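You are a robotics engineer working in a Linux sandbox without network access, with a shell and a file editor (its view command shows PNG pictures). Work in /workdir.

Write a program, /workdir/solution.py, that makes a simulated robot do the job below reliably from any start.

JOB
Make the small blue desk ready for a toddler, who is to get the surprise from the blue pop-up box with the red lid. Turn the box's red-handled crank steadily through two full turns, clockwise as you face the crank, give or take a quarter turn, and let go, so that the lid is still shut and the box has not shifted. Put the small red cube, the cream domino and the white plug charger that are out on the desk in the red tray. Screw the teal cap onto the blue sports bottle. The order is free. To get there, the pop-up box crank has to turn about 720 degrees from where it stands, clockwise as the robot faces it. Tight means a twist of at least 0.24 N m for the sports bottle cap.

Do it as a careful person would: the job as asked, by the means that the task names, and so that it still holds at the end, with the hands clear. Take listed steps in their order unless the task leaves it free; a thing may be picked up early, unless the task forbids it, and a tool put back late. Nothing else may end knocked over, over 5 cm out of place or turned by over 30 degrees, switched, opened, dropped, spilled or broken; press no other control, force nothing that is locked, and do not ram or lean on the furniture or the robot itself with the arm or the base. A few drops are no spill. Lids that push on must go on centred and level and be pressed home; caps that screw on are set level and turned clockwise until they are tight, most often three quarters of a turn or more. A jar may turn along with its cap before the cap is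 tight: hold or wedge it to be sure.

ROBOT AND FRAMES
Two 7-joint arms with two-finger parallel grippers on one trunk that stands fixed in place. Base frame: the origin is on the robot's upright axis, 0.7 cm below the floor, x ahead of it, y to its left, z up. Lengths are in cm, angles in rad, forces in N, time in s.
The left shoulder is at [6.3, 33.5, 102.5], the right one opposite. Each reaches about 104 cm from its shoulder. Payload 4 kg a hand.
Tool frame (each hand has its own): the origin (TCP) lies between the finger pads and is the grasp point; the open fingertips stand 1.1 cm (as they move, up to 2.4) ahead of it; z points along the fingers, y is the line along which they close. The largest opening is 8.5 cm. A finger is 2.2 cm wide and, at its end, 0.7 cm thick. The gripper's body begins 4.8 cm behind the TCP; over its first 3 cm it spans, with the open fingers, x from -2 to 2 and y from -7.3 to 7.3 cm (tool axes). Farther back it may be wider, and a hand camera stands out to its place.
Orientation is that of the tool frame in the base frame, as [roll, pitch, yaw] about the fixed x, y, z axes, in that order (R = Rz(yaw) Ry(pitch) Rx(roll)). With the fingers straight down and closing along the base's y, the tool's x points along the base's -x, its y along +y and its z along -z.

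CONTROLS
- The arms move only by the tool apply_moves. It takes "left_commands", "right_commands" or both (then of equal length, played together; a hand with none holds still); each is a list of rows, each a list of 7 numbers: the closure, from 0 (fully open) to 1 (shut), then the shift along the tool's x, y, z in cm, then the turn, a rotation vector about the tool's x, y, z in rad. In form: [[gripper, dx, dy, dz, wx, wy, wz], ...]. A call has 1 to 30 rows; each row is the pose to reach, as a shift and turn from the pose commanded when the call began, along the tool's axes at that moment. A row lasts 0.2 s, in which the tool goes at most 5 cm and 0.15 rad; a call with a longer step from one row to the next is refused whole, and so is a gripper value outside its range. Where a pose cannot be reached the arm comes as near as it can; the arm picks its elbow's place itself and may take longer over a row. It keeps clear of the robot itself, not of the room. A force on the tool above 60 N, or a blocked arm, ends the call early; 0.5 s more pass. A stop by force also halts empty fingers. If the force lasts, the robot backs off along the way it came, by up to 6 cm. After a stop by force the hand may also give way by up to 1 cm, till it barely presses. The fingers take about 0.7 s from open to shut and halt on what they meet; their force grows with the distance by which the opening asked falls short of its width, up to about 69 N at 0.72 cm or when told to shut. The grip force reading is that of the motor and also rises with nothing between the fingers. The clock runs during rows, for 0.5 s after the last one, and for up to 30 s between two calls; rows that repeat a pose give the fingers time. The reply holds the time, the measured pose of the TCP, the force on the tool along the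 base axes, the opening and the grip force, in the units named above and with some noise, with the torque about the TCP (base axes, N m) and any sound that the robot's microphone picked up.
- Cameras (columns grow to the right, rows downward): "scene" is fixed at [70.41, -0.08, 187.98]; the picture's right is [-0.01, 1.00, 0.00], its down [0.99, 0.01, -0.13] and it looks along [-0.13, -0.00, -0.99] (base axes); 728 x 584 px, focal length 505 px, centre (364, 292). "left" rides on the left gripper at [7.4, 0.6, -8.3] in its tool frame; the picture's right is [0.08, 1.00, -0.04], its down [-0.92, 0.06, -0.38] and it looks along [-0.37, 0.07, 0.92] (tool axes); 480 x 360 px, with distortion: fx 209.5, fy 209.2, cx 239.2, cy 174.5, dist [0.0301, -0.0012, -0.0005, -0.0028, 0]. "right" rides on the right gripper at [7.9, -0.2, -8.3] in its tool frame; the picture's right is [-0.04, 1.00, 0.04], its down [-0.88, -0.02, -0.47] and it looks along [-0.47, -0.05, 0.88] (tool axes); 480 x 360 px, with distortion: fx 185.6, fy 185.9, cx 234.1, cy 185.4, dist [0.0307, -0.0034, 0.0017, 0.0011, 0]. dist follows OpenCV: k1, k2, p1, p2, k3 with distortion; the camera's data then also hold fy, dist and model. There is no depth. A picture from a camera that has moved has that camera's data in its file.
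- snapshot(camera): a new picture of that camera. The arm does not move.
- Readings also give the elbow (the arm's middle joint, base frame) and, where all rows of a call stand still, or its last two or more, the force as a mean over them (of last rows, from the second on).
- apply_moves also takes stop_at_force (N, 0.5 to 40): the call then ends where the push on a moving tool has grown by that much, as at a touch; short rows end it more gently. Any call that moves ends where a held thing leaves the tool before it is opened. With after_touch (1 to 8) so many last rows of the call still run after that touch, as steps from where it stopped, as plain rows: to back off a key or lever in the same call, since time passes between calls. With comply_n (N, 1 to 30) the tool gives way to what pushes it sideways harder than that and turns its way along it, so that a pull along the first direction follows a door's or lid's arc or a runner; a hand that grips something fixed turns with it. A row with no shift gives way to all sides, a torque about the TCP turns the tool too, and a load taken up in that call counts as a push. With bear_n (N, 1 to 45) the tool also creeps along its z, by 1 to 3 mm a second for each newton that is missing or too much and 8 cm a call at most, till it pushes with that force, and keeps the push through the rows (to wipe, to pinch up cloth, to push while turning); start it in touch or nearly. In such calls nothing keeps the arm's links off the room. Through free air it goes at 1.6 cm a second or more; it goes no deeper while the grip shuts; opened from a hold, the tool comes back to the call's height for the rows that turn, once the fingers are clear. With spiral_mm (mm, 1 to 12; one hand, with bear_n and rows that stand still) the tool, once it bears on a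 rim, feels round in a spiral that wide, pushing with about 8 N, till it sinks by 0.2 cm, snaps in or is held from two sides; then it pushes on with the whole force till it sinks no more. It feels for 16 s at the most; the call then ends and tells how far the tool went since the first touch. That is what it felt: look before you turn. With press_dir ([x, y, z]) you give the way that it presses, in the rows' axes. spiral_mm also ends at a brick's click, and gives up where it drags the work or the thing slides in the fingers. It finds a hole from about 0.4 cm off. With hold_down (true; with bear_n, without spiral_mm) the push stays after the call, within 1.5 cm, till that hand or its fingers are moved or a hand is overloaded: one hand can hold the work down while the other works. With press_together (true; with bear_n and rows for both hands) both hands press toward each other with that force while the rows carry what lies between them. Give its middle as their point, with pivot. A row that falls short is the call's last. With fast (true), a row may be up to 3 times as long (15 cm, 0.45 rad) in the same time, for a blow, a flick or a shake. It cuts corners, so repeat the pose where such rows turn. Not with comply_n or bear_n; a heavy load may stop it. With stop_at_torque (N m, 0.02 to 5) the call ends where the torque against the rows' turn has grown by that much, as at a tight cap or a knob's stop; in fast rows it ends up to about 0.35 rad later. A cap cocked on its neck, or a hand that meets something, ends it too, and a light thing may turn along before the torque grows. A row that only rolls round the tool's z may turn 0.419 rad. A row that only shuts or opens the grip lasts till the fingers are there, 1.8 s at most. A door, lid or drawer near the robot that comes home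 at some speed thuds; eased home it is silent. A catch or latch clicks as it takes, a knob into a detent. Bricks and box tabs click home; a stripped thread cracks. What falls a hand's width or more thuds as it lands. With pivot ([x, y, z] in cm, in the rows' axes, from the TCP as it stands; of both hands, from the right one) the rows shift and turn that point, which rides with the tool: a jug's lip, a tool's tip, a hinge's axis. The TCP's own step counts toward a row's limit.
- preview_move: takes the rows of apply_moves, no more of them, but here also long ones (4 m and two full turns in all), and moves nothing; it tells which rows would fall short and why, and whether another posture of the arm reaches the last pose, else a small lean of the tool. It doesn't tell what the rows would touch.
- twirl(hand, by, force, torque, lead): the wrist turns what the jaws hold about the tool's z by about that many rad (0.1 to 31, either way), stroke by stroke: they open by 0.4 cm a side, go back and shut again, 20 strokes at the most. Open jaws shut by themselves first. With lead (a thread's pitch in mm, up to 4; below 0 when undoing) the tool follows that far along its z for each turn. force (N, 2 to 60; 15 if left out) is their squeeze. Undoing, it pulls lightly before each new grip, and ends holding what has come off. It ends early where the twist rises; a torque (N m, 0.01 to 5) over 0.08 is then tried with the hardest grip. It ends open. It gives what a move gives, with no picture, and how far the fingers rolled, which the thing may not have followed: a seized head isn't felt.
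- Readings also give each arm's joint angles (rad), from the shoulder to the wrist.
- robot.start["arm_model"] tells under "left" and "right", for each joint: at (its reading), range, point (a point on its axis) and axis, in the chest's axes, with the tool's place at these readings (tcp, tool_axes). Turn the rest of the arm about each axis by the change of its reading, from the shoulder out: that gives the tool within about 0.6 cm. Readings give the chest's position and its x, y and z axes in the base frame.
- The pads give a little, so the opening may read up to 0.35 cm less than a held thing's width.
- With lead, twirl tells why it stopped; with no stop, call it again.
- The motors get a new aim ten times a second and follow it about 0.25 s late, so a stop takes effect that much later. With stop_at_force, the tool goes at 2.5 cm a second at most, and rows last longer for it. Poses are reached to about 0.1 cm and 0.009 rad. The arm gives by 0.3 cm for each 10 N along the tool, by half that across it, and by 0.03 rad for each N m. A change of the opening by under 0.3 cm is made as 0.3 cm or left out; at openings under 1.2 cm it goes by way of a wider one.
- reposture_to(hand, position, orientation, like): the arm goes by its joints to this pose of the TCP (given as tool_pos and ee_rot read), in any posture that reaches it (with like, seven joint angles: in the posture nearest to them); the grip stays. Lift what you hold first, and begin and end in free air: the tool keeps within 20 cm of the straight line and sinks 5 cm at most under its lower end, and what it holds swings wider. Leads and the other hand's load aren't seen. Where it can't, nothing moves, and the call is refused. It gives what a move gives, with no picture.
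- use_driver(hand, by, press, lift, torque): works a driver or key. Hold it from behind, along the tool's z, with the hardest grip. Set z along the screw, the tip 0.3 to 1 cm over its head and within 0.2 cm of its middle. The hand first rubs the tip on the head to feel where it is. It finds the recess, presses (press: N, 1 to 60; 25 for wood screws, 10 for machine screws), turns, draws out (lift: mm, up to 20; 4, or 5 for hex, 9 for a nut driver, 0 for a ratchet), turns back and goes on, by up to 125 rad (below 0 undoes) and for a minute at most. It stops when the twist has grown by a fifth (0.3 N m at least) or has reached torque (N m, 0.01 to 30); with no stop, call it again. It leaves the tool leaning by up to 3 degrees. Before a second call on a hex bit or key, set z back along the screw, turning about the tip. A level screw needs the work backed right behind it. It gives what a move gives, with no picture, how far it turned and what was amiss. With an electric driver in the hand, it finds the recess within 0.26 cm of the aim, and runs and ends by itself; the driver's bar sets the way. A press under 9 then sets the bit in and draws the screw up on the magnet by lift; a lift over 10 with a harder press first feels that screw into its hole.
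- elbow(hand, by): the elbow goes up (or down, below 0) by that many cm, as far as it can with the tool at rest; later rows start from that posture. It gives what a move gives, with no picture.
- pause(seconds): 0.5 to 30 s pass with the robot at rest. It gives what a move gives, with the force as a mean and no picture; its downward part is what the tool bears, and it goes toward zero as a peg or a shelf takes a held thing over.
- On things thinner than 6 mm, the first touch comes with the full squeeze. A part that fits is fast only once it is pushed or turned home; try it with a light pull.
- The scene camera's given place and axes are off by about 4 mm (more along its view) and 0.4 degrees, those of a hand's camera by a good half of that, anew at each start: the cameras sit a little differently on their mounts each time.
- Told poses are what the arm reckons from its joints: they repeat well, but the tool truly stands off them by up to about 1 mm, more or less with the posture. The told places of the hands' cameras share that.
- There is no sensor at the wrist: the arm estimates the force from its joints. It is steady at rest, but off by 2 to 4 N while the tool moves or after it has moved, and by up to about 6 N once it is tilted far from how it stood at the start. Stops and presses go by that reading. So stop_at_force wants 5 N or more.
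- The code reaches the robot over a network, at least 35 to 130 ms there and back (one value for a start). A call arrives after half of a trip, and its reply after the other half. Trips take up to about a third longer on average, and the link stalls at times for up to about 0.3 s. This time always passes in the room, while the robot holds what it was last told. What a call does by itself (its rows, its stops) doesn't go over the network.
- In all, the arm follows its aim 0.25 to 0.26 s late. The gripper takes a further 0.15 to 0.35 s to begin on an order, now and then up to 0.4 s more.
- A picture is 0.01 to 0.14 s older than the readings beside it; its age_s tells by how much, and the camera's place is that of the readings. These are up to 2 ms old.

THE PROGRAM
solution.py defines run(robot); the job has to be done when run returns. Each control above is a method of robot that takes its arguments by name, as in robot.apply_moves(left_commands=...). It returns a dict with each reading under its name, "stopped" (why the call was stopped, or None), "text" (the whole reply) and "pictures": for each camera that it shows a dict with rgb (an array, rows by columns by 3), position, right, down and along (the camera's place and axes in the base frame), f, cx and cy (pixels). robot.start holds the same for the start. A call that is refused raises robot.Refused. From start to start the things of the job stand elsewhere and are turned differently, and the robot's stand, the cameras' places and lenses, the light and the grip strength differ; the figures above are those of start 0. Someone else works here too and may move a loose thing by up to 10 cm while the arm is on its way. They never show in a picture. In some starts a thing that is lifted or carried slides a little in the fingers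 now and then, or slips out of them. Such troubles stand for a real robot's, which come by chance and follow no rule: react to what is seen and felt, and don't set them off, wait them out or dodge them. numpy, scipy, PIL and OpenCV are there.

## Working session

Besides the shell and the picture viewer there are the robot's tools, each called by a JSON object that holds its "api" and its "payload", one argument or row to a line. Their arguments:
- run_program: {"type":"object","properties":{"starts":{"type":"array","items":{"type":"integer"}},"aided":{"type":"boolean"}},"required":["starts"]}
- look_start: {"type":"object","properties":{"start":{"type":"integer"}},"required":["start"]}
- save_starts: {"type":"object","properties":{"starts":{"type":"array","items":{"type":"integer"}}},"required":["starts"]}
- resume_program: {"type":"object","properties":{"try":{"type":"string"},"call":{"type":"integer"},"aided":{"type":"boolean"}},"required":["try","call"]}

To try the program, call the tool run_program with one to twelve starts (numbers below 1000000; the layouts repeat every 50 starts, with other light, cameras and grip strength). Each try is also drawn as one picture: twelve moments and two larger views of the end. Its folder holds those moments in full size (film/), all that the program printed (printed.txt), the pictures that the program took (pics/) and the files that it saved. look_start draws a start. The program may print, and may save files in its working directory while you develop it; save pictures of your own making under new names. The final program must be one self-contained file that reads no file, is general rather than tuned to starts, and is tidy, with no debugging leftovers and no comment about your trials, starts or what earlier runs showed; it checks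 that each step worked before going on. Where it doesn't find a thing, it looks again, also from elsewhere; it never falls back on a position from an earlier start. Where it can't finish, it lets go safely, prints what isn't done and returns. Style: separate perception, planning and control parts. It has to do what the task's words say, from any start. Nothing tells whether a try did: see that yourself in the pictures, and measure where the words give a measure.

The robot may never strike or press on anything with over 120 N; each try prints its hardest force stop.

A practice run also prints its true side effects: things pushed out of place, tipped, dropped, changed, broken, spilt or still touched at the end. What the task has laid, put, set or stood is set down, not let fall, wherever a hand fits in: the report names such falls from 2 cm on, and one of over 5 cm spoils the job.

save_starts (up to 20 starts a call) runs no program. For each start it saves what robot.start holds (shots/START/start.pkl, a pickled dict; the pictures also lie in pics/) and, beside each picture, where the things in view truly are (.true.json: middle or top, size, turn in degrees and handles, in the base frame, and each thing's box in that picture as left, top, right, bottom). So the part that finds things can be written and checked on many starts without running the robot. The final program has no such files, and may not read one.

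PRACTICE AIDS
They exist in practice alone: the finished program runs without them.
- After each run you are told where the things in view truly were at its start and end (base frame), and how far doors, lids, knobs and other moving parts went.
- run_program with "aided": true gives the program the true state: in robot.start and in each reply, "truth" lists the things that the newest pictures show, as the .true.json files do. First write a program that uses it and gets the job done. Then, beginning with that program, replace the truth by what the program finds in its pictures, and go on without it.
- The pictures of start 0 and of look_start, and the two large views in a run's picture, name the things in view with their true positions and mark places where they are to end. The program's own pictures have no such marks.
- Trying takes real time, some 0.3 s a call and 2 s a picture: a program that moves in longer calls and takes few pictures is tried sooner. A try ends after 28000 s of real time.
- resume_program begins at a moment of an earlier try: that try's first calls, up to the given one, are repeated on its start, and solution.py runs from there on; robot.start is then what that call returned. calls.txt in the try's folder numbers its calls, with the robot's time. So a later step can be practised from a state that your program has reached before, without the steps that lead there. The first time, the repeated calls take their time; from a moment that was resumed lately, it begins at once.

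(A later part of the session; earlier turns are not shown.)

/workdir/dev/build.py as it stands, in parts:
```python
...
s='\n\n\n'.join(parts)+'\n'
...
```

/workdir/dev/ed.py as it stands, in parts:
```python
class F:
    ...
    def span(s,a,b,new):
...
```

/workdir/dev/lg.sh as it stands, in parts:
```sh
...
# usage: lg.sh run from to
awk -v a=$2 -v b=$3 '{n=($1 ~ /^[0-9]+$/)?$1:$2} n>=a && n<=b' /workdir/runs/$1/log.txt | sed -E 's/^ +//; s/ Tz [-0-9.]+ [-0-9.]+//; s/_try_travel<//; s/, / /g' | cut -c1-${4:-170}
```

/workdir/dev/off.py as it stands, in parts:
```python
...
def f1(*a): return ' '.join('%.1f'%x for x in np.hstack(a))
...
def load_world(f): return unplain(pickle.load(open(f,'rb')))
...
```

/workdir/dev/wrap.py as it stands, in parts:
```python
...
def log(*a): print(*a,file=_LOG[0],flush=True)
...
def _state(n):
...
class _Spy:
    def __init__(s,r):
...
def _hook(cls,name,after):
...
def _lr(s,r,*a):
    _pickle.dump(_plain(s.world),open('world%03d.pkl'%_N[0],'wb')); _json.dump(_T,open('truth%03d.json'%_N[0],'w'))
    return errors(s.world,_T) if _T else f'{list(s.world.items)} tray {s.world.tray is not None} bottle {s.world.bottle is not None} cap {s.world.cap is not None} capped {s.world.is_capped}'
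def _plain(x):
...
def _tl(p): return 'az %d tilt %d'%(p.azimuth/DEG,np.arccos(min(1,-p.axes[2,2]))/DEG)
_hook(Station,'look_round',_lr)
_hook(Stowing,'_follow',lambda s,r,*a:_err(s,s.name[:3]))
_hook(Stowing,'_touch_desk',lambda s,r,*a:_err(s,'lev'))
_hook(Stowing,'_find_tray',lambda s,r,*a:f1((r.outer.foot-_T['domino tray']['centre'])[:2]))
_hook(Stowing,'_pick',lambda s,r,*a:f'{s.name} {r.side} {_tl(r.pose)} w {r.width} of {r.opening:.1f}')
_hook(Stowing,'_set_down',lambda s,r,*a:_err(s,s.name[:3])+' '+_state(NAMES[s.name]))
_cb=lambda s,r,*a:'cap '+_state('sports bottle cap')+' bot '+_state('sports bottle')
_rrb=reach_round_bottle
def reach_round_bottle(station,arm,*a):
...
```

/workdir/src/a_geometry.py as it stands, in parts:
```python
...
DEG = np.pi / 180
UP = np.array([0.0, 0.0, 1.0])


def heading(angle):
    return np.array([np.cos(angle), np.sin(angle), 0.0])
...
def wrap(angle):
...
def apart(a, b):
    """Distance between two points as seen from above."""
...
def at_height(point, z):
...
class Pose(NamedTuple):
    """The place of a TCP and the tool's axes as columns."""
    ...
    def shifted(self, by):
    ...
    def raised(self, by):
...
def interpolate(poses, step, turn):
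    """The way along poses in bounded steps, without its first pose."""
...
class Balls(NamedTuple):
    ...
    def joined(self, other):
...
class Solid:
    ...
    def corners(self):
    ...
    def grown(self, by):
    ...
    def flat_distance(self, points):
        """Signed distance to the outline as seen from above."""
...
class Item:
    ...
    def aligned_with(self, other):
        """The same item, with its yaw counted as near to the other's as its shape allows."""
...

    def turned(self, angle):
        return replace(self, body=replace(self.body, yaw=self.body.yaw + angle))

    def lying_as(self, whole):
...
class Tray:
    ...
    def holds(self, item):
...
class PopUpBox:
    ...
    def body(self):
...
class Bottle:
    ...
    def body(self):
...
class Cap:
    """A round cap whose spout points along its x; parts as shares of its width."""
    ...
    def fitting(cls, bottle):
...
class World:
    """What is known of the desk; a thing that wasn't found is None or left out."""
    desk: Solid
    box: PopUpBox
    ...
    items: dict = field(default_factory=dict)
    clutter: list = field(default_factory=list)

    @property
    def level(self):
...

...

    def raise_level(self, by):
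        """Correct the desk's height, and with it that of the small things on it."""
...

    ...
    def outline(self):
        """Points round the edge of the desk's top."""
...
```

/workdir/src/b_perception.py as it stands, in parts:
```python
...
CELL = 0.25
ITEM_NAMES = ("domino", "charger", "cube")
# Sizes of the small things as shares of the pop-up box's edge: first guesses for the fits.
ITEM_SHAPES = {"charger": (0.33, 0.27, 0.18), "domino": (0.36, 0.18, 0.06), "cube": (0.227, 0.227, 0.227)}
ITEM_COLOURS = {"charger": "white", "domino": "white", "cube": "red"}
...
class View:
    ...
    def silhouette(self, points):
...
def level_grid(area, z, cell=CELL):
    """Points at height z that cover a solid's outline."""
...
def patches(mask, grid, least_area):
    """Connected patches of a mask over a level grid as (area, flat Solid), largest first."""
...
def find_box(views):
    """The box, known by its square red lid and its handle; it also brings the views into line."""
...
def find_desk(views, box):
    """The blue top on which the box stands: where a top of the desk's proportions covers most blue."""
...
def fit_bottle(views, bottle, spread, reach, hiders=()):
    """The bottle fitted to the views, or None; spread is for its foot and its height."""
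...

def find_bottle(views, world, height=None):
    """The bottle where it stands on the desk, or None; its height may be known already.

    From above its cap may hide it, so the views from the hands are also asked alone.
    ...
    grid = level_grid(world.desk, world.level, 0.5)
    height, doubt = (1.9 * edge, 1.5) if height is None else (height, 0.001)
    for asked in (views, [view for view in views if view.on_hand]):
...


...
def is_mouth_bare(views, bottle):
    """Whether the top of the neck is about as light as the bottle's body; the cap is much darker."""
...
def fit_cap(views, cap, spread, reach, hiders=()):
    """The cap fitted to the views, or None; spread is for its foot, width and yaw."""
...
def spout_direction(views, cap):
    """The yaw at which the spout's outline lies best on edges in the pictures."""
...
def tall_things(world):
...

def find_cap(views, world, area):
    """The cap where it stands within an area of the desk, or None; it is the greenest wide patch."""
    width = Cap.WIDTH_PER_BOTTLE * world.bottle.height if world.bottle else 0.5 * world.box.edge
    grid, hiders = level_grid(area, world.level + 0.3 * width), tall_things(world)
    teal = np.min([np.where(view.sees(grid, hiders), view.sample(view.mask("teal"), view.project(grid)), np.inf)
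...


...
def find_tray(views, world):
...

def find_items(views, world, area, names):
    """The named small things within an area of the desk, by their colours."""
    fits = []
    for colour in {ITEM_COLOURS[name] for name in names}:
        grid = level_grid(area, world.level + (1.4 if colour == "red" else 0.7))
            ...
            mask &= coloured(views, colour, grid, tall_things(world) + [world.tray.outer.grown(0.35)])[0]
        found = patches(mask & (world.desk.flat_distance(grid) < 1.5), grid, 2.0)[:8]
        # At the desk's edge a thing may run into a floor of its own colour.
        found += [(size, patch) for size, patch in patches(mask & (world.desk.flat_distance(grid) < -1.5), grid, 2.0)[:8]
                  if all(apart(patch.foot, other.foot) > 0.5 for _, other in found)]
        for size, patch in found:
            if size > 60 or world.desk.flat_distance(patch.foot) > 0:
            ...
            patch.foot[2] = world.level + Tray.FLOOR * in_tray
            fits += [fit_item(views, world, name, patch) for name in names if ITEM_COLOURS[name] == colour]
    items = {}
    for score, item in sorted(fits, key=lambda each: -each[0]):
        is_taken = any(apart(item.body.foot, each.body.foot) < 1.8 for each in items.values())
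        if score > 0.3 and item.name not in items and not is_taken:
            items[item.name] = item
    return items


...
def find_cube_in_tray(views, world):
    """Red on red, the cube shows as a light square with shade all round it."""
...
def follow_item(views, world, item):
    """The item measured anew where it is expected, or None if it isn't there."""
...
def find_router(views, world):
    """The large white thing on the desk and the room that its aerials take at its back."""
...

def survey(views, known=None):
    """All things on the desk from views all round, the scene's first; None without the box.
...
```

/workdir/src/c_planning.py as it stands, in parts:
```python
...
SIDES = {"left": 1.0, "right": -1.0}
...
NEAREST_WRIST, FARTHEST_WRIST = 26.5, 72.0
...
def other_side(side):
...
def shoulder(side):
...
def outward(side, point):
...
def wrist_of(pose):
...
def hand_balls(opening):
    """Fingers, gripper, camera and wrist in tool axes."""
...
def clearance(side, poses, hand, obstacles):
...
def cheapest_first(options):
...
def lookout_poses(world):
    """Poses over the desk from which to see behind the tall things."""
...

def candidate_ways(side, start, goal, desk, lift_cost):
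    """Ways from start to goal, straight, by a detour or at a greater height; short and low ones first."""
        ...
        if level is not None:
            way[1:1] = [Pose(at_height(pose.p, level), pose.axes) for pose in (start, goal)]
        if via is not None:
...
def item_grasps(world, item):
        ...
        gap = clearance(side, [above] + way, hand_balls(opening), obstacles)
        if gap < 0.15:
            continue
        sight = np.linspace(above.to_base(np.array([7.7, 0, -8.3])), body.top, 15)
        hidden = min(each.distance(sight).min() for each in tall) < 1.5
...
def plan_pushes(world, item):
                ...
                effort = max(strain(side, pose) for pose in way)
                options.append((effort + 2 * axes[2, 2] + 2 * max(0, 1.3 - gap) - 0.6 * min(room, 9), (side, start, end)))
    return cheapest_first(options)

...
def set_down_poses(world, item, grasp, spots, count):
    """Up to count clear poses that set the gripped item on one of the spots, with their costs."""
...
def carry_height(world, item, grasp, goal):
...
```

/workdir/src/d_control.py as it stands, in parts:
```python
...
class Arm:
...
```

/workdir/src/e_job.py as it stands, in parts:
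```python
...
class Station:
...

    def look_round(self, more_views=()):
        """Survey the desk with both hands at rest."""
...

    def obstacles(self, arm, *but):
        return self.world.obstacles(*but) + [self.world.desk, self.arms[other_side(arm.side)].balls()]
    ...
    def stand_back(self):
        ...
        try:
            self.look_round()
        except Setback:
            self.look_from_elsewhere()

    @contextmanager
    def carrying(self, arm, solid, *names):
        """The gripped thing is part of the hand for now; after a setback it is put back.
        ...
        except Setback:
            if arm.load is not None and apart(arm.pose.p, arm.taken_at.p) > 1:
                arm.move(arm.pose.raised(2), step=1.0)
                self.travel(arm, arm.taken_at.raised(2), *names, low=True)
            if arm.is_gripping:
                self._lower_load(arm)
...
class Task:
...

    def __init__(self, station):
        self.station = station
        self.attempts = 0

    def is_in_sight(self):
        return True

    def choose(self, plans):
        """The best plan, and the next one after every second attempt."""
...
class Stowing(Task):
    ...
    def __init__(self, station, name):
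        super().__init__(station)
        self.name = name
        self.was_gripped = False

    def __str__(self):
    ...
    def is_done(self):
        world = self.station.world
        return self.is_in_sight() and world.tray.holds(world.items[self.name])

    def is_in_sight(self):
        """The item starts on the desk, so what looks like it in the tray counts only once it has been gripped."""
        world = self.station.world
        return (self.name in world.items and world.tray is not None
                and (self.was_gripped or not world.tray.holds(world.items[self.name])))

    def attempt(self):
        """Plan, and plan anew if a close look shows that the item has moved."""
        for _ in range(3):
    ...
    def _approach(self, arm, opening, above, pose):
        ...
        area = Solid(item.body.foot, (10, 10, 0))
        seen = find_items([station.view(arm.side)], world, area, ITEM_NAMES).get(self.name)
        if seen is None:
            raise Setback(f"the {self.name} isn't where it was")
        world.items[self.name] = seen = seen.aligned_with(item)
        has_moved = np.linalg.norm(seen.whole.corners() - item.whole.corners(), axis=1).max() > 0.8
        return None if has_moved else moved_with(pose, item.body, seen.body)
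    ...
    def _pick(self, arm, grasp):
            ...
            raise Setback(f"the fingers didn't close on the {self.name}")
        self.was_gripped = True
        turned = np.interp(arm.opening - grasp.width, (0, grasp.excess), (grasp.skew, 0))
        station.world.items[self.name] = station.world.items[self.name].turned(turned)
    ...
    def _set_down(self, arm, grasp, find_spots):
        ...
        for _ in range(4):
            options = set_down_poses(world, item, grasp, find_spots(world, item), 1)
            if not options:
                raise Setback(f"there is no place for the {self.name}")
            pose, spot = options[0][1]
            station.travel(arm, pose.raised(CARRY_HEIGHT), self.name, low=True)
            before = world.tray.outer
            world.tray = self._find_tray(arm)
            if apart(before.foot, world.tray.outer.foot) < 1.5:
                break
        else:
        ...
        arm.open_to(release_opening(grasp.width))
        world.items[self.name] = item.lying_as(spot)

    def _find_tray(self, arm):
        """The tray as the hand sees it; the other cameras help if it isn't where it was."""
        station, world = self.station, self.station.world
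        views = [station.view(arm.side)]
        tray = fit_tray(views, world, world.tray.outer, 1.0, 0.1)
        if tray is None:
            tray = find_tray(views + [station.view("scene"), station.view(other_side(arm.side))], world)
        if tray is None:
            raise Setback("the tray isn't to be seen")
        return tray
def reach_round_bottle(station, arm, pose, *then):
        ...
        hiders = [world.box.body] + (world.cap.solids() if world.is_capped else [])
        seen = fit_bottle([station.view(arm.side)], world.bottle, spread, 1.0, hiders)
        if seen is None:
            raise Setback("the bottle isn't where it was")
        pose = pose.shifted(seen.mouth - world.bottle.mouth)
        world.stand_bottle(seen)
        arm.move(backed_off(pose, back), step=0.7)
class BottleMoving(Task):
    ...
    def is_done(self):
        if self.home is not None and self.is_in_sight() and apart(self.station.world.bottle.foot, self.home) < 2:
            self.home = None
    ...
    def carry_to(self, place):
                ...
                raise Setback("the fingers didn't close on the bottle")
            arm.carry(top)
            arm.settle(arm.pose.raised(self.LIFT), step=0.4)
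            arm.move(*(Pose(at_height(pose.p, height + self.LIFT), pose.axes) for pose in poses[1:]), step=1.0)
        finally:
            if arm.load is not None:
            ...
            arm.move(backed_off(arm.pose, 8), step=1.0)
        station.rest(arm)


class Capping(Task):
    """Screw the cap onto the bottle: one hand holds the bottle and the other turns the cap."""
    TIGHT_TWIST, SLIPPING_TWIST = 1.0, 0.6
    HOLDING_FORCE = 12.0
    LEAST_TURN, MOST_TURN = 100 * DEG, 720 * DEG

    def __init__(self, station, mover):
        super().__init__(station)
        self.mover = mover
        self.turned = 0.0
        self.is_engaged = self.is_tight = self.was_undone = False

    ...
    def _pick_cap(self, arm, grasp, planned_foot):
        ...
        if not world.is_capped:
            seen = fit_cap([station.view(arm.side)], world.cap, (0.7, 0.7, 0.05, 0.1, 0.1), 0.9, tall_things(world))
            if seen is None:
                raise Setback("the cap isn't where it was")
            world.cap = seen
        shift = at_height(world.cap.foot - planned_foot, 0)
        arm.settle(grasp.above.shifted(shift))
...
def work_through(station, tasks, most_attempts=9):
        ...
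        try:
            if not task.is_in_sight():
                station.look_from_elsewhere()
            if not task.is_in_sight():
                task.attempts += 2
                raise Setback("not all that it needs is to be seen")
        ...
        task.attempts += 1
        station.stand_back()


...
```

```bash
cd /workdir; grep -E "carry_to|reach_round |_holding_bottle" runs/025_start106/log.txt | sed -E 's/ Tz [-0-9.]+ [-0-9.]+//' | cut -c1-150; python3 - <<'E'
exec(open('/workdir/dev/off.py').read())
for f in sorted(glob.glob('/workdir/runs/025_start106/world*.pkl')):
    w=load_world(f); print(f[-7:-4],w.bottle.foot,w.is_capped)
E
```

```text
# 110 reach_round az -29 tilt 80 2 
    111 L grip<carry_to t 205.3 [84.63, -10.44, 89.03] F [0.1, 1.6, 1.9] w 5.57 57.3  
    112 L move<settle<carry_to t 206.8 [84.62, -10.47, 90.73] F [-0.4, 1.1, -1.8] w 5.57 57.3  
    113 L move<carry_to t 210.3 [77.25, -3.71, 90.58] F [-0.3, 1.5, -0.9] w 5.57 57.1  
    114 L feel<carry_to t 212.5 [77.19, -3.71, 89.07] F [0.3, 1.5, -0.7] w 5.57 57.4  
    115 L open_to<carry_to t 213.6 [77.18, -3.71, 89.12] F [0.7, 0.4, 1.8] w 8.51 0.1  
    116 L move<carry_to t 215.9 [70.16, 0.21, 89.28] F [1.7, 2.0, 1.9] w 8.51 0.0  
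    118 L move<_try_travel<rest<carry_to t 218.8 [61.96, 20.99, 116.87] F [-0.3, 2.2, 2.3] w 8.51 0.0 J -0.1 0.2 -0.0 2.2 0.9 -0.8 -0.6 E 144 
    119 L reposture<rest<carry_to t 227.6 [38.01, 38.88, 116.93] F [-1.0, 0.6, 1.5] w 8.51 0.1 J -1.0 -0.3 -0.0 2.1 -0.9 1.3 1.6 E 142 
# 119 carry_to 0.3s cap - bot -
# 136 reach_round az 46 tilt 86 1 
    137 R grip<_holding_bottle<__enter__<enter_context t 261.1 [77.38, -3.45, 78.58] F [3.4, -0.1, -2.1] w 6.46 57.5  
    138 R pressing_down<__enter__<_holding_bottle<__en t 263.3 [77.61, -3.26, 78.61] F [0.9, -0.6, 12.3] w 6.46 57.7  
    234 R pressing_down<__exit__<_holding_bottle<__exi t 404.5 [77.45, -3.36, 78.6] F [4.8, 0.5, -0.4] w 6.46 56.4  
    235 R open_to<_holding_bottle<__exit__<__exit__ t 405.6 [77.32, -3.43, 78.53] F [3.5, 0.4, -1.5] w 8.51 0.1  
    236 R move<_holding_bottle<__exit__<__exit__ t 408.2 [71.23, -9.98, 78.62] F [4.1, 0.9, -2.7] w 8.51 0.0  
    238 R move<_try_travel<rest<_holding_bottle t 411.0 [62.11, -29.3, 108.99] F [4.0, 0.5, -1.9] w 8.51 0.0 J -0.5 0.6 -0.1 2.0 1.4 -1.3 -0.6 E 137 
    239 R reposture<rest<_holding_bottle<__exit__<__ex t 417.9 [38.0, -21.06, 117.03] F [3.5, 0.4, -1.3] w 8.51 0.0 J -0.0 -0.5 0.0 2.2 -0.7 0.8 0.9 E
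# 252 reach_round az -27 tilt 80 2 
    253 L grip<carry_to t 451.3 [77.4, -3.54, 89.91] F [-1.3, 2.0, 2.4] w 5.95 56.8  
    254 L move<settle<carry_to t 453.8 [77.51, -3.5, 91.65] F [0.5, 3.2, -0.2] w 6.02 57.1  
    255 L move<settle<carry_to t 454.5 [77.39, -3.54, 91.66] F [0.8, 3.2, 1.1] w 6.02 56.7  
    256 L move<carry_to t 457.3 [84.57, -10.5, 91.65] F [-0.5, 2.5, 6.7] w 6.02 56.6  
    257 L feel<carry_to t 459.1 [84.68, -10.5, 91.64] F [0.4, 1.6, 4.0] w 6.02 56.4  STOP in row 6 (left hand): F by as much
    258 L open_to<carry_to t 460.4 [84.59, -10.42, 91.62] F [0.3, 2.1, 2.6] w 8.51 0.1  
    259 L move<carry_to t 462.9 [77.4, -6.7, 91.62] F [-1.4, 2.0, 2.8] w 8.51 0.0  
    261 L move<_try_travel<rest<carry_to t 466.7 [62.0, 20.78, 117.06] F [0.3, 1.8, 2.2] w 8.51 0.1 J -0.2 0.2 -0.1 2.2 0.9 -0.7 -0.6 E 144 
    262 L reposture<rest<carry_to t 474.5 [38.03, 38.84, 117.05] F [0.9, 1.4, 2.3] w 8.51 0.2 J -1.0 -0.3 -0.0 2.1 -0.9 1.3 1.6 E 142 
# 262 carry_to 0.4s cap - bot -
005 [ 84.17 -10.5   67.2 ] False
035 [ 84.15 -10.45  66.96] False
049 [ 84.15 -10.46  66.96] False
076 [ 84.14 -10.45  66.96] False
103 [ 84.15 -10.46  66.96] False
245 [77.   -3.74 66.96] True
265 [85.89 -9.29 66.96] True
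304 [85.91 -9.32 66.96] True
```

```bash
cd /workdir && cat dev/ed.py dev/build.py; grep -n "is_gripping\|setting_way\|most_attempts" src/*.py
```

```text
class F:
    def __init__(s,k):
        import glob; s.p=glob.glob('/workdir/src/'+k+'_*.py')[0] if len(k)==1 else k; s.s=open(s.p).read()
    def r(s,a,b):
        assert s.s.count(a)==1,(s.s.count(a),a); s.s=s.s.replace(a,b); open(s.p,'w').write(s.s)
    def span(s,a,b,new):
        assert s.s.count(a)==1,(s.s.count(a),a); i=s.s.index(a); j=s.s.index(b,i+1) if b else len(s.s); s.s=s.s[:i]+new+s.s[j:]; open(s.p,'w').write(s.s)
import sys,os
parts=[open('/workdir/src/'+f).read().strip() for f in sorted(os.listdir('/workdir/src')) if f.endswith('.py')]
s='\n\n\n'.join(parts)+'\n'
if len(sys.argv)>1:
    o=open('/workdir/dev/off.py').read()
    s+=open('/workdir/dev/wrap.py').read().replace('@@OFF@@',o[o.index('def tcap'):o.index('def draw')])+'ONLY=%r\n'%sys.argv[1]
    for f in sys.argv[2:]: s+=open(f).read()
open('/workdir/solution.py','w').write(s); compile(s,'solution.py','exec')
src/c_planning.py:461:def setting_way(over, bottle):
src/c_planning.py:472:        way = neck_views(over) + setting_way(over, bottle)
src/d_control.py:55:    def is_gripping(self):
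src/d_control.py:90:        if self.load is not None and (not self.is_gripping or "left the tool" in (stopped or "")):
src/e_job.py:128:            if arm.is_gripping:
src/e_job.py:516:            station.travel(arm, pose, "cap", then=setting_way(over, world.bottle))
src/e_job.py:659:def work_through(station, tasks, most_attempts=9):
src/e_job.py:662:        waiting = [task for task in tasks if not task.is_done() and task.attempts < most_attempts]
```

```bash
cd /workdir && cat > solution.py <<'E'
def run(robot):
    def show(tag):
        r=robot.snapshot(camera='left'); r2=robot.snapshot(camera='right')
        for t in (r.get('truth') or [])+(r2.get('truth') or []):
            if 'bottle' in t['name']: print(tag,t['name'],t['centre'],t['yaw'],t['tilt'],t['foot_top_z'])
    show('held')
    robot.apply_moves(left_commands=[[0,0,0,0,0,0,0]]); show('open')
    robot.pause(seconds=2); show('later')
E
```

```text
(no output)
```

{"api": "resume_program", "payload": {
  "try": "025_start106",
  "call": 257,
  "aided": true
}}

```text
start 106: the program ran to its end; ended at 463 s after 8 calls; force stops 0; side effects: sports bottle/cap is still touched; picture: runs/026_start106/film.png
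truly, at the start (base frame, cm): pop-up box crank middle [55.7, 12.4, 76.0], turned to 0.0 degrees (shut 0.0, open 360.0); cube block middle [77.8, 19.9, 68.3], turned 28.0 degrees; domino tray middle [63.3, 37.7, 68.1], turned 136.0 degrees; domino middle [66.8, 47.1, 67.3], turned -9.0 degrees; domino tray top [63.3, 37.7, 67.3], turned 136.0 degrees; plug charger middle [53.9, 47.2, 68.0], turned 55.0 degrees; sports bottle middle [84.7, -10.4, 78.7], turned 171.0 degrees; pop-up box lid middle [64.1, 13.3, 79.4], turned to 0.5 degrees (shut 0.0, open 115.0); sports bottle cap middle [62.9, -5.9, 69.4], turned -85.0 degrees; pop-up box middle [64.1, 13.1, 73.0], turned -175.0 degrees
truly, at the end (base frame, cm): pop-up box crank middle [55.7, 12.4, 76.0], turned to 0.0 degrees (shut 0.0, open 360.0); cube block middle [63.4, 37.8, 68.6], turned 46.0 degrees; domino tray middle [63.3, 37.7, 68.1], turned 136.0 degrees; domino middle [60.4, 40.7, 67.7], turned 45.0 degrees; domino tray top [63.3, 37.7, 67.3], turned 136.0 degrees; plug charger middle [66.5, 34.8, 68.4], turned 46.0 degrees; sports bottle middle [86.0, -9.4, 78.7], turned 169.0 degrees; sports bottle cap middle [85.9, -9.5, 91.2], turned 25.0 degrees; pop-up box lid middle [64.1, 13.3, 79.4], turned to 0.1 degrees (shut 0.0, open 115.0); pop-up box middle [64.1, 13.1, 73.0], turned -175.0 degrees
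truly, parts that move: pop-up box crank turns from 0 (shut) to 360 (open) degrees: 0 at the start, 0 to 0 on the way, 0 at the end; pop-up box lid turns from 0 (shut) to 115 (open) degrees: 0.5 at the start, 0.1 to 0.5 on the way, 0.1 at the end; small desk drawer slides from 0 (shut) to 280 (open) mm: 0 at the start, 0 to 0 on the way, 0 at the end
held sports bottle [85.5, -9.9, 78.9] 167.0 5 [66.8, 91.0]
held sports bottle cap [84.9, -10.4, 91.3] 23.0 5 [88.5, 94.1]
held sports bottle [85.5, -9.9, 78.9] 167.0 5 [66.8, 91.0]
held sports bottle cap [84.9, -10.5, 91.3] 23.0 5 [88.5, 94.1]
open sports bottle [85.9, -9.4, 78.7] 169.0 2 [66.9, 90.6]
open sports bottle cap [85.8, -9.5, 91.2] 25.0 2 [88.6, 93.7]
open sports bottle [85.9, -9.4, 78.7] 169.0 2 [66.9, 90.6]
open sports bottle cap [85.9, -9.5, 91.2] 25.0 2 [88.6, 93.7]
later sports bottle [86.0, -9.4, 78.7] 169.0 2 [66.9, 90.6]
later sports bottle cap [85.9, -9.5, 91.2] 25.0 2 [88.6, 93.7]
later sports bottle [86.0, -9.4, 78.7] 169.0 2 [66.9, 90.6]
later sports bottle cap [85.9, -9.5, 91.2] 25.0 2 [88.6, 93.7]
```

```bash
cd /workdir && python3 dev/build.py dhucw; grep -h -E "feel<carry_to|grip<carry_to" runs/0[12]*/log.txt /dev/null | wc -l; for f in runs/0[012]*/log.txt; do awk -v f=$f '/grip<carry_to/{g=$0} /feel<carry_to.*STOP|carry_to.*left the tool/{print f; print substr(g,1,130); print substr($0,1,160)}' $f; done; grep -E "^@.*sports bottle moved.*tilt [1-9]" runs/0[012]*/log.txt | head -20
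```

```text
69
runs/022_start17/log.txt
    243 R grip<carry_to t 423.8 [86.85, -5.1, 90.87] F [1.8, -1.7, 3.5] Tz 0.41 0.49 w 6.13 79.5  
    246 R feel<carry_to t 431.8 [92.73, -14.2, 92.52] F [3.3, -1.4, 3.8] Tz 0.52 0.44 w 6.13 67.6  STOP in row 7 (right hand): F by as muc
runs/022_start56/log.txt
    156 R grip<carry_to t 296.0 [84.78, -10.52, 89.18] F [-6.6, -0.9, 2.2] Tz -0.09 -0.06 w 5.4 40.8  
    159 R feel<carry_to t 303.4 [75.38, -9.95, 89.47] F [-3.1, -1.1, -3.2] Tz -0.02 -0.07 w 4.79 40.8  STOP in row 9 (right hand): F by as muc
runs/023_start102/log.txt
    105 R grip<carry_to t 192.3 [65.24, -52.5, 99.29] F [1.0, -1.9, -3.9] Tz 0.25 0.38 w 5.63 43.4  
    109 R feel<carry_to t 203.9 [80.32, -21.35, 101.03] F [2.0, -2.8, -2.2] Tz 0.32 0.38 w 5.14 43.0  STOP in row 6 (right hand): F by as muc
runs/023_start103/log.txt
    94 R grip<carry_to t 189.5 [84.23, -25.29, 90.54] F [-1.9, -1.5, 0.7] Tz 0.16 0.18 w 5.6 37.1  
    99 R feel<carry_to t 199.2 [84.48, -11.96, 92.44] F [-3.8, -1.8, 0.1] Tz 0.06 0.13 w 4.88 34.6  STOP in row 7 (right hand): F by as muc
runs/023_start108/log.txt
    94 R grip<carry_to t 160.0 [87.67, -45.08, 102.9] F [-1.3, 0.3, 0.8] Tz -0.05 0.18 w 5.74 65.8  
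    97 R feel<carry_to t 167.9 [84.04, -26.2, 104.63] F [-1.6, -1.0, -0.7] Tz 0.29 0.27 w 5.74 65.4  STOP in row 7 (right hand): F by as muc
runs/025_start106/log.txt
    253 L grip<carry_to t 451.3 [77.4, -3.54, 89.91] F [-1.3, 2.0, 2.4] Tz -0.01 -0.05 w 5.95 56.8  
    257 L feel<carry_to t 459.1 [84.68, -10.5, 91.64] F [0.4, 1.6, 4.0] Tz -0.01 0.04 w 6.02 56.4  STOP in row 6 (left hand): F by as much
runs/025_start113/log.txt
    214 R grip<carry_to t 405.1 [88.69, -40.37, 103.91] F [-2.2, 1.3, 4.0] Tz -0.15 0.15 w 5.68 87.2  
    216 R move<settle<carry_to t 408.0 [88.75, -40.2, 106.92] F [-1.2, -1.9, 0.9] Tz 0.34 0.12 w 0.0 72.1  STOP in row 1 (right hand): the held thing left the t
runs/025_start114/log.txt
    181 R grip<carry_to t 322.7 [78.1, -50.86, 89.48] F [-1.6, 2.0, -1.6] Tz -0.45 0.22 w 5.4 88.8  
    184 R feel<carry_to t 331.3 [80.27, -26.45, 91.21] F [0.8, -1.2, -0.3] Tz 0.14 0.27 w 4.75 86.0  STOP in row 5 (right hand): F by as muc
runs/020_start4/log.txt:@ 231 sports bottle moved [ 0.1  0.4 -0.1] tilt 1
runs/022_start17/log.txt:@ 247 sports bottle moved [ 0.3 -0.5 -0.3] tilt 1
```

```bash
cd /workdir && cp -r src /tmp/src_025 && cat > /tmp/e3.py <<'E'
exec(open('/workdir/dev/ed.py').read())
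a=F('a')
a.r('''UP = np.array([0.0, 0.0, 1.0])
''','''UP = np.array([0.0, 0.0, 1.0])
ITEM_NAMES = ("domino", "charger", "cube")
LOOSE_THINGS = frozenset({"tray", "bottle", "cap", *ITEM_NAMES})
''')
a.r('''    """What is known of the desk; a thing that wasn't found is None or left out."""
''','''    """The desk, with each thing where it was last known to be; one that was never found is None or left out.

    The missing things are those that have to be found, or found again, before a hand goes for them.
    """
''')
a.r('''    clutter: list = field(default_factory=list)
''','''    clutter: list = field(default_factory=list)
    missing: frozenset = LOOSE_THINGS
''')
a.r('''    def raise_level(self, by):''','''    def enter(self, name, thing):
        """Note where a thing was seen, if it was."""
        if thing is not None:
            self.missing -= {name}
            if name in ITEM_NAMES:
                self.items[name] = thing
            else:
                setattr(self, name, thing)

    def raise_level(self, by):''')
b=F('b')
b.r('''ITEM_NAMES = ("domino", "charger", "cube")
''','')
b.r('''def find_bottle(views, world, height=None):
    """The bottle where it stands on the desk, or None; its height may be known already.
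''','''def find_bottle(views, world):
    """The bottle where it stands on the desk, or None; a height that is known already is kept.
''')
b.r("(1.9 * edge, 1.5) if height is None else (height, 0.001)","(1.9 * edge, 1.5) if world.bottle is None else (world.bottle.height, 0.001)")
b.r('''        found = patches(mask & (world.desk.flat_distance(grid) < 1.5), grid, 2.0)[:8]
        # At the desk's edge a thing may run into a floor of its own colour.
        found += [(size, patch) for size, patch in patches(mask & (world.desk.flat_distance(grid) < -1.5), grid, 2.0)[:8]
                  if all(apart(patch.foot, other.foot) > 0.5 for _, other in found)]
''','''        # At the desk's edge a thing may run into a floor of its own colour.
        found, inner = (patches(mask & (world.desk.flat_distance(grid) < out), grid, 2.0)[:8] for out in (1.5, -1.5))
        found += [each for each in inner if all(apart(each[1].foot, other.foot) > 0.5 for _, other in found)]
''')
b.span('def survey(views, known=None):',None,'''def find_things(views, world, names):
    """Enter the named things where the views show them; one that they don't show keeps its place."""
    for view in views:
        view.desk_outline = world.outline()
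    bottle = find_bottle(views, world) if "bottle" in names else None
    if bottle is not None:
        world.enter("bottle", bottle)
        if not is_mouth_bare(views, bottle):
            cap = Cap.fitting(bottle)
            world.enter("cap", replace(cap, yaw=spout_direction(views, cap)))
        elif world.is_capped:
            world.cap, world.missing = None, world.missing | {"cap"}
    if "cap" in names and not world.is_capped:
        world.enter("cap", find_cap(views, world))
    if not world.clutter:
        world.clutter = find_router(views, world)
    if "tray" in names:
        world.enter("tray", find_tray(views, world))
    items = find_items(views, world, world.desk.grown(2)) if names.intersection(ITEM_NAMES) else {}
    if "cube" in names and "cube" not in items and world.tray is not None:
        items["cube"] = find_cube_in_tray(views, world)
    for name in names.intersection(items):
        world.enter(name, items[name])


def survey(views, known):
    """What is known, brought up to date by views from all round, the scene's first; None until the box is found."""
    box = find_box(views)
    if known is None and box is None:
        return None
    world = replace(known, box=box or known.box, clutter=[]) if known else World(find_desk(views, box), box)
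    find_things(views, world, LOOSE_THINGS)
    return world


def has_slid(before, after, solid):
    """Whether a thing that was gripped as solid has moved in the fingers between two views of that hand."""
    inside = before.silhouette(solid.grown(-0.25).corners()) & (before.clear > 0)
    details = [ndimage.gaussian_laplace(np.log(view.rgb[..., 1] + 10), 2.5)[inside] for view in (before, after)]
    return np.corrcoef(*details)[0, 1] < 0.4
''')
b.r('''def find_cap(views, world, area):
    """The cap where it stands within an area of the desk, or None; it is the greenest wide patch."""''','''def find_cap(views, world):
    """The cap where it stands on the desk, or None; it is the greenest wide patch."""''')
b.r("level_grid(area, world.level + 0.3 * width)","level_grid(world.desk.grown(1), world.level + 0.3 * width)")
b.r('''def find_items(views, world, area, names):
    """The named small things within an area of the desk, by their colours."""
    fits = []
    for colour in {ITEM_COLOURS[name] for name in names}:''','''def find_items(views, world, area):
    """The small things within an area of the desk, by their colours."""
    fits = []
    for colour in ("white", "red"):''')
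b.r("for name in names if ITEM_COLOURS[name] == colour]","for name in ITEM_NAMES if ITEM_COLOURS[name] == colour]")
c=F('c')
c.r('''def candidate_ways(''','''def within_reach(side, pose):
    """The pose, drawn in on the level as far as the arm needs."""
    wrist = wrist_of(pose)
    most = np.sqrt(max(FARTHEST_WRIST ** 2 - (wrist[2] - shoulder(side)[2]) ** 2, 0))
    return pose.shifted(heading(outward(side, wrist)) * min(0, most - apart(wrist, shoulder(side))))


def candidate_ways(''')
c.r("way[1:1] = [Pose(at_height(pose.p, level), pose.axes) for pose in (start, goal)]","way[1:1] = [within_reach(side, Pose(at_height(pose.p, level), pose.axes)) for pose in (start, goal)]")
c.r('''        if gap < 0.15:
            continue
        sight''','''        closing = hand_balls(width).joined(hand_balls((width + opening) / 2))
        if gap < 0.15 or clearance(side, [pose], closing, obstacles) < 0:
            continue
        sight''')
c.r('''                options.append((effort + 2 * axes[2, 2] + 2 * max(0, 1.3 - gap) - 0.6 * min(room, 9), (side, start, end)))
''','''                cost = effort + 2 * axes[2, 2] + 2 * max(0, 1.3 - gap) - 0.6 * min(room, 9)
                options.append((cost, (side, start, end)))
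''')
E
python3 /tmp/e3.py; grep -n "Setback(" src/e_job.py
```

```text
33:            raise Setback("the pop-up box isn't to be seen")
85:            raise Setback(f"there is no clear way for the {arm.side} hand")
152:            raise Setback("there is no way for the hands to do it")
183:        raise Setback(f"the {self.name} doesn't stay in its place")
206:            raise Setback(f"the {self.name} isn't where it was")
233:            raise Setback(f"the fingers met something beside the {self.name}")
249:            raise Setback(f"the {self.name} isn't where it was")
262:            raise Setback(f"the fingers met something beside the {self.name}")
265:            raise Setback(f"the fingers didn't close on the {self.name}")
276:            raise Setback("the fingers didn't find the desk")
280:            raise Setback(f"the fingers met something beside the {self.name}")
292:                raise Setback(f"there is no place for the {self.name}")
300:            raise Setback("the tray doesn't stay in its place")
306:            raise Setback(f"the {self.name} met something on its way down")
318:            raise Setback("the tray isn't to be seen")
332:            raise Setback("the bottle isn't where it was")
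372:                raise Setback("the fingers didn't close on the bottle")
431:                    raise Setback("the fingers didn't close on the bottle")
458:                raise Setback("the cap isn't where it was")
463:            raise Setback("the fingers met something beside the cap")
466:            raise Setback("the fingers didn't close on the cap")
476:                raise Setback("the cap's thread didn't catch")
527:            raise Setback("the neck and the cap aren't both to be seen")
544:                raise Setback("the cap jammed early")
554:                raise Setback("the fingers didn't close on the cap")
570:        raise Setback("the cap turns without getting tight")
617:            raise Setback("the hand didn't find the lid")
629:            raise Setback("the crank's handle isn't to be seen")
633:            raise Setback("the box isn't where it was")
643:            raise Setback("the fingers met the crank on their way in")
671:                raise Setback("not all that it needs is to be seen")
```

```bash
cd /workdir && cat > /tmp/e4.py <<'E'
exec(open('/workdir/dev/ed.py').read())
b=F('b')
b.span('''    items = find_items(views, world, world.desk.grown(2)) if names''','def survey(','''    if names.intersection(ITEM_NAMES):
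        enter_items(views, world, names)


''')
b.r('''def find_things(views, world, names):''','''def enter_items(views, world, names):
    """Enter the named small things; the cube is looked for in the tray only if it may have got there."""
    items, cube = find_items(views, world, world.desk.grown(2)), world.items.get("cube")
    if "cube" not in items and cube and world.tray and ("cube" in world.missing or world.tray.holds(cube)):
        items["cube"] = find_cube_in_tray(views, world)
    others = [item for name, item in world.items.items() if name not in names]
    for name, item in items.items():
        if name in names and item and not any(item.shares_place_with(other) for other in others):
            world.enter(name, item)


def find_things(views, world, names):''')
b.r('''        is_taken = any(apart(item.body.foot, each.body.foot) < 1.8 for each in items.values())
        if score > 0.3 and item.name not in items and not is_taken:
''','''        if score > 0.3 and item.name not in items and not any(map(item.shares_place_with, items.values())):
''')
b.r("not any(item.shares_place_with(other) for other in others)","not any(map(item.shares_place_with, others))")
a=F('a')
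a.r('''    def turned(self, angle):''','''    def shares_place_with(self, other):
        return apart(self.body.foot, other.body.foot) < 1.8

    def turned(self, angle):''')
e=F('e')
e.span('''    def look_round(self, more_views=()):''','''    def obstacles(self, arm''','''    def look_round(self):
        """Survey the desk with both hands out of the way."""
        self.world = survey([self.view(camera) for camera in ("scene", *SIDES)], self.world)

    def find_desk(self):
        """The first survey; while the pop-up box isn't found, the hands try other places in front of the desk."""
        self.stand_back()
        for aside, ahead in ((-14, 0), (10, 0), (-8, 8)):
            if self.world is None:
                for side, arm in self.arms.items():
                    arm.move(self.rest_poses[side].shifted((ahead, aside * SIDES[side], 0)))
                self.look_round()
                for side, arm in self.arms.items():
                    arm.move(self.rest_poses[side])
        if self.world is None:
            raise Setback("the pop-up box isn't to be seen")
        self.look_from_elsewhere()

    def look_from_elsewhere(self):
        """Look for what is missing from places over the desk: in two views at a time, and then in each alone."""
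        world = self.world
        if not world.missing:
            return
        views = [self.view("scene")]
        for side, pose in sorted(lookout_poses(world), key=lambda each: each[0]):
            if world.missing:
                with suppress(Setback):
                    self.rest(self.arms[other_side(side)])
                    self.travel(self.arms[side], pose)
                    views.append(self.view(side))
                    find_things(views[-2:], world, world.missing)
        self.rest(*self.arms.values())
        for view in views:
            find_things([view], world, world.missing)

    def confirm(self, name, seen):
        """Enter what a close look shows of a thing; one that it doesn't show has to be found again."""
        if seen is None:
            self.world.missing |= {name}
            raise Setback(f"the {name} isn't where it was")
        self.world.enter(name, seen)
        return seen

''')
e.r('''        try:
            self.look_round()
        except Setback:
            self.look_from_elsewhere()
''','''        self.look_round()
''')
e.r('''    def carrying(self, arm, solid, *names):''','''    def carrying(self, arm, solid, name):''')
e.r('''            if arm.load is not None and apart(arm.pose.p, arm.taken_at.p) > 1:
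                arm.move(arm.pose.raised(2), step=1.0)
                self.travel(arm, arm.taken_at.raised(2), *names, low=True)
''','''            if arm.load is None:
                self.world.missing |= {name}
            elif apart(arm.pose.p, arm.taken_at.p) > 1:
                arm.move(arm.pose.raised(2), step=1.0)
                self.travel(arm, arm.taken_at.raised(2), name, low=True)
''')
e.r('''    def __init__(self, station):
        self.station = station
        self.attempts = 0

    def is_in_sight(self):
        return True
''','''    def __init__(self, station, *needs):
        self.station, self.needs = station, needs
        self.attempts = 0

    def has_its_things(self):
        return self.station.world.missing.isdisjoint(self.needs)
''')
e.r('''        super().__init__(station)
        self.name = name
        self.was_gripped = False
''','''        super().__init__(station, name, "tray")
        self.name = name
''')
e.span('''        return self.is_in_sight() and world.tray.holds''','''    def attempt(self):
        """Plan, and''','''        return self.has_its_things() and world.tray.holds(world.items[self.name])

''')
e.r('''        seen = find_items([station.view(arm.side)], world, area, ITEM_NAMES).get(self.name)
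        if seen is None:
            raise Setback(f"the {self.name} isn't where it was")
        world.items[self.name] = seen = seen.aligned_with(item)
''','''        seen = find_items([station.view(arm.side)], world, area).get(self.name)
        seen = station.confirm(self.name, seen and seen.aligned_with(item))
''')
e.r('''        world = self.station.world
        item = world.items[self.name]
        seen = follow_item([self.station.view(arm.side)], world, item)
        if seen is None:
            raise Setback(f"the {self.name} isn't where it was")
        world.items[self.name] = seen
''','''        station, item = self.station, self.station.world.items[self.name]
        seen = station.confirm(self.name, follow_item([station.view(arm.side)], station.world, item))
''')
e.r("        self.was_gripped = True\n","")
e.r('''            options = set_down_poses(world, item, grasp, find_spots(world, item), 1)
            if not options:
                raise Setback(f"there is no place for the {self.name}")
            pose, spot = options[0][1]
''','''            options = cheapest_first(set_down_poses(world, item, grasp, find_spots(world, item), 6))
            option = next((each for each in options if np.isfinite(carry_height(world, item, grasp, each[0]))), None)
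            if option is None:
                raise Setback(f"there is no place for the {self.name}")
            pose, spot = option
''')
e.r('''            world.tray = self._find_tray(arm)
            if apart(before.foot, world.tray.outer.foot) < 1.5:
''','''            if apart(before.foot, self._find_tray(arm).outer.foot) < 1.5:
''')
e.r('''        world.items[self.name] = item.lying_as(spot)
''','''        world.items[self.name] = item.lying_as(spot)
        world.missing |= {self.name}
''')
e.r('''        if tray is None:
            raise Setback("the tray isn't to be seen")
        return tray
''','''        return station.confirm("tray", tray)
''')
e.r('''        seen = fit_bottle([station.view(arm.side)], world.bottle, spread, 1.0, hiders)
        if seen is None:
            raise Setback("the bottle isn't where it was")
        pose = pose.shifted(seen.mouth - world.bottle.mouth)
''','''        before = world.bottle
        seen = station.confirm("bottle", fit_bottle([station.view(arm.side)], before, spread, 1.0, hiders))
        pose = pose.shifted(seen.mouth - before.mouth)
''')
e.r('''        super().__init__(station)
        self.home = None
''','''        super().__init__(station, "bottle")
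        self.home = None
''')
e.r("self.home is not None and self.is_in_sight() and","self.home is not None and self.has_its_things() and")
e.r('''    def is_in_sight(self):
        return self.station.world.bottle is not None

''','')
e.r('''        super().__init__(station)
        self.mover = mover
''','''        super().__init__(station, "bottle", "cap")
        self.mover = mover
''')
e.r('''    def is_in_sight(self):
        return self.station.world.bottle is not None and self.station.world.cap is not None

''','')
e.r('''            seen = fit_cap([station.view(arm.side)], world.cap, (0.7, 0.7, 0.05, 0.1, 0.1), 0.9, tall_things(world))
            if seen is None:
                raise Setback("the cap isn't where it was")
            world.cap = seen
''','''            views = [station.view(arm.side)]
            station.confirm("cap", fit_cap(views, world.cap, (0.7, 0.7, 0.05, 0.1, 0.1), 0.9, tall_things(world)))
''')
e.r('''            if not task.is_in_sight():
                station.look_from_elsewhere()
            if not task.is_in_sight():
''','''            if not task.has_its_things():
                station.look_from_elsewhere()
            if not task.has_its_things():
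''')
e.r('''        station.stand_back()
        mover =''','''        station.find_desk()
        mover =''')
e.r('''            arm.carry(top)
            arm.settle(arm.pose.raised(self.LIFT), step=0.4)
            arm.move(*(Pose(at_height(pose.p, height + self.LIFT), pose.axes) for pose in poses[1:]), step=1.0)
''','''            self._carry(arm, top, poses[1:])
''')
e.r('''        station.rest(arm)


class Capping''','''        station.rest(arm)

    def _carry(self, arm, top, poses):
        """Lift the gripped bottle and go through poses, watching that it doesn't slide down and drag."""
        arm.carry(top)
        gripped, lifted = self.station.view(arm.side), arm.pose.raised(self.LIFT)
        arm.settle(lifted, step=0.4)
        for pose in interpolate([lifted] + [Pose(at_height(each.p, lifted.p[2]), each.axes) for each in poses], 4, 1):
            arm.move(pose, step=1.0)
            if has_slid(gripped, self.station.view(arm.side), top):
                raise Setback("the bottle slid in the fingers")


class Capping''')
w=F('/workdir/dev/wrap.py')
w.r("capped {s.world.is_capped}'","capped {s.world.is_capped} missing {set(s.world.missing) or 0}'")
w.r("_hook(Station,'look_round',_lr)","""_hook(Station,'look_round',_lr)
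_hook(Station,'look_from_elsewhere',lambda s,r:'missing %s '%set(s.world.missing)+' '.join(k[:3]+' '+f1(v.body.foot) for k,v in s.world.items.items()))
_hs=has_slid
def has_slid(b,a,solid):
    inside=b.silhouette(solid.grown(-0.25).corners())&(b.clear>0)
    d=[ndimage.gaussian_laplace(np.log(v.rgb[...,1]+10),2.5)[inside] for v in (b,a)]
    _pickle.dump((b.rgb.astype(np.float16),a.rgb.astype(np.float16),inside),open('slid%03d.pkl'%_N[0],'wb'))
    log('#',_N[0],'corr %.2f'%np.corrcoef(*d)[0,1],_state('sports bottle')); return _hs(b,a,solid)""")
r=F('/workdir/dev/reg.py')
E
python3 /tmp/e4.py; python3 dev/build.py dhucw;  awk 'length>120{print FILENAME":"FNR": "length}' src/*.py; grep -n "is_in_sight\|def find_desk\|find_desk(" src/*.py
```

```text
src/b_perception.py:334:def find_desk(views, box):
src/b_perception.py:654:    world = replace(known, box=box or known.box, clutter=[]) if known else World(find_desk(views, box), box)
src/e_job.py:32:    def find_desk(self):
src/e_job.py:686:        station.find_desk()
```

```bash
cd /workdir && ls && ls src dev && wc -l src/* && grep -n "find_desk" src/*
```

```text
dev
pics
runs
shots
solution.py
src
start0
tab.py
v
worlds
dev:
build.py
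collect.py
e1.py
e2.py
e3.py
e4.py
e5.py
e6.py
e7.py
ed.py
ev.sh
lg.sh
lib0.py
mc.py
mc2.py
mkw.py
mont.py
off.py
ov.py
pc.py
reg.py
sum.sh
syn.py
t1.py
t2.py
t3.py
t4.py
t5.py
t6.py
t7.py
t8.py
t9.py
wrap.py

src:
a_geometry.py
b_perception.py
c_planning.py
d_control.py
e_job.py
   447 src/a_geometry.py
   663 src/b_perception.py
   737 src/c_planning.py
   176 src/d_control.py
   693 src/e_job.py
  2716 total
src/b_perception.py:334:def find_desk(views, box):
src/b_perception.py:654:    world = replace(known, box=box or known.box, clutter=[]) if known else World(find_desk(views, box), box)
src/e_job.py:32:    def find_desk(self):
src/e_job.py:686:        station.find_desk()
```

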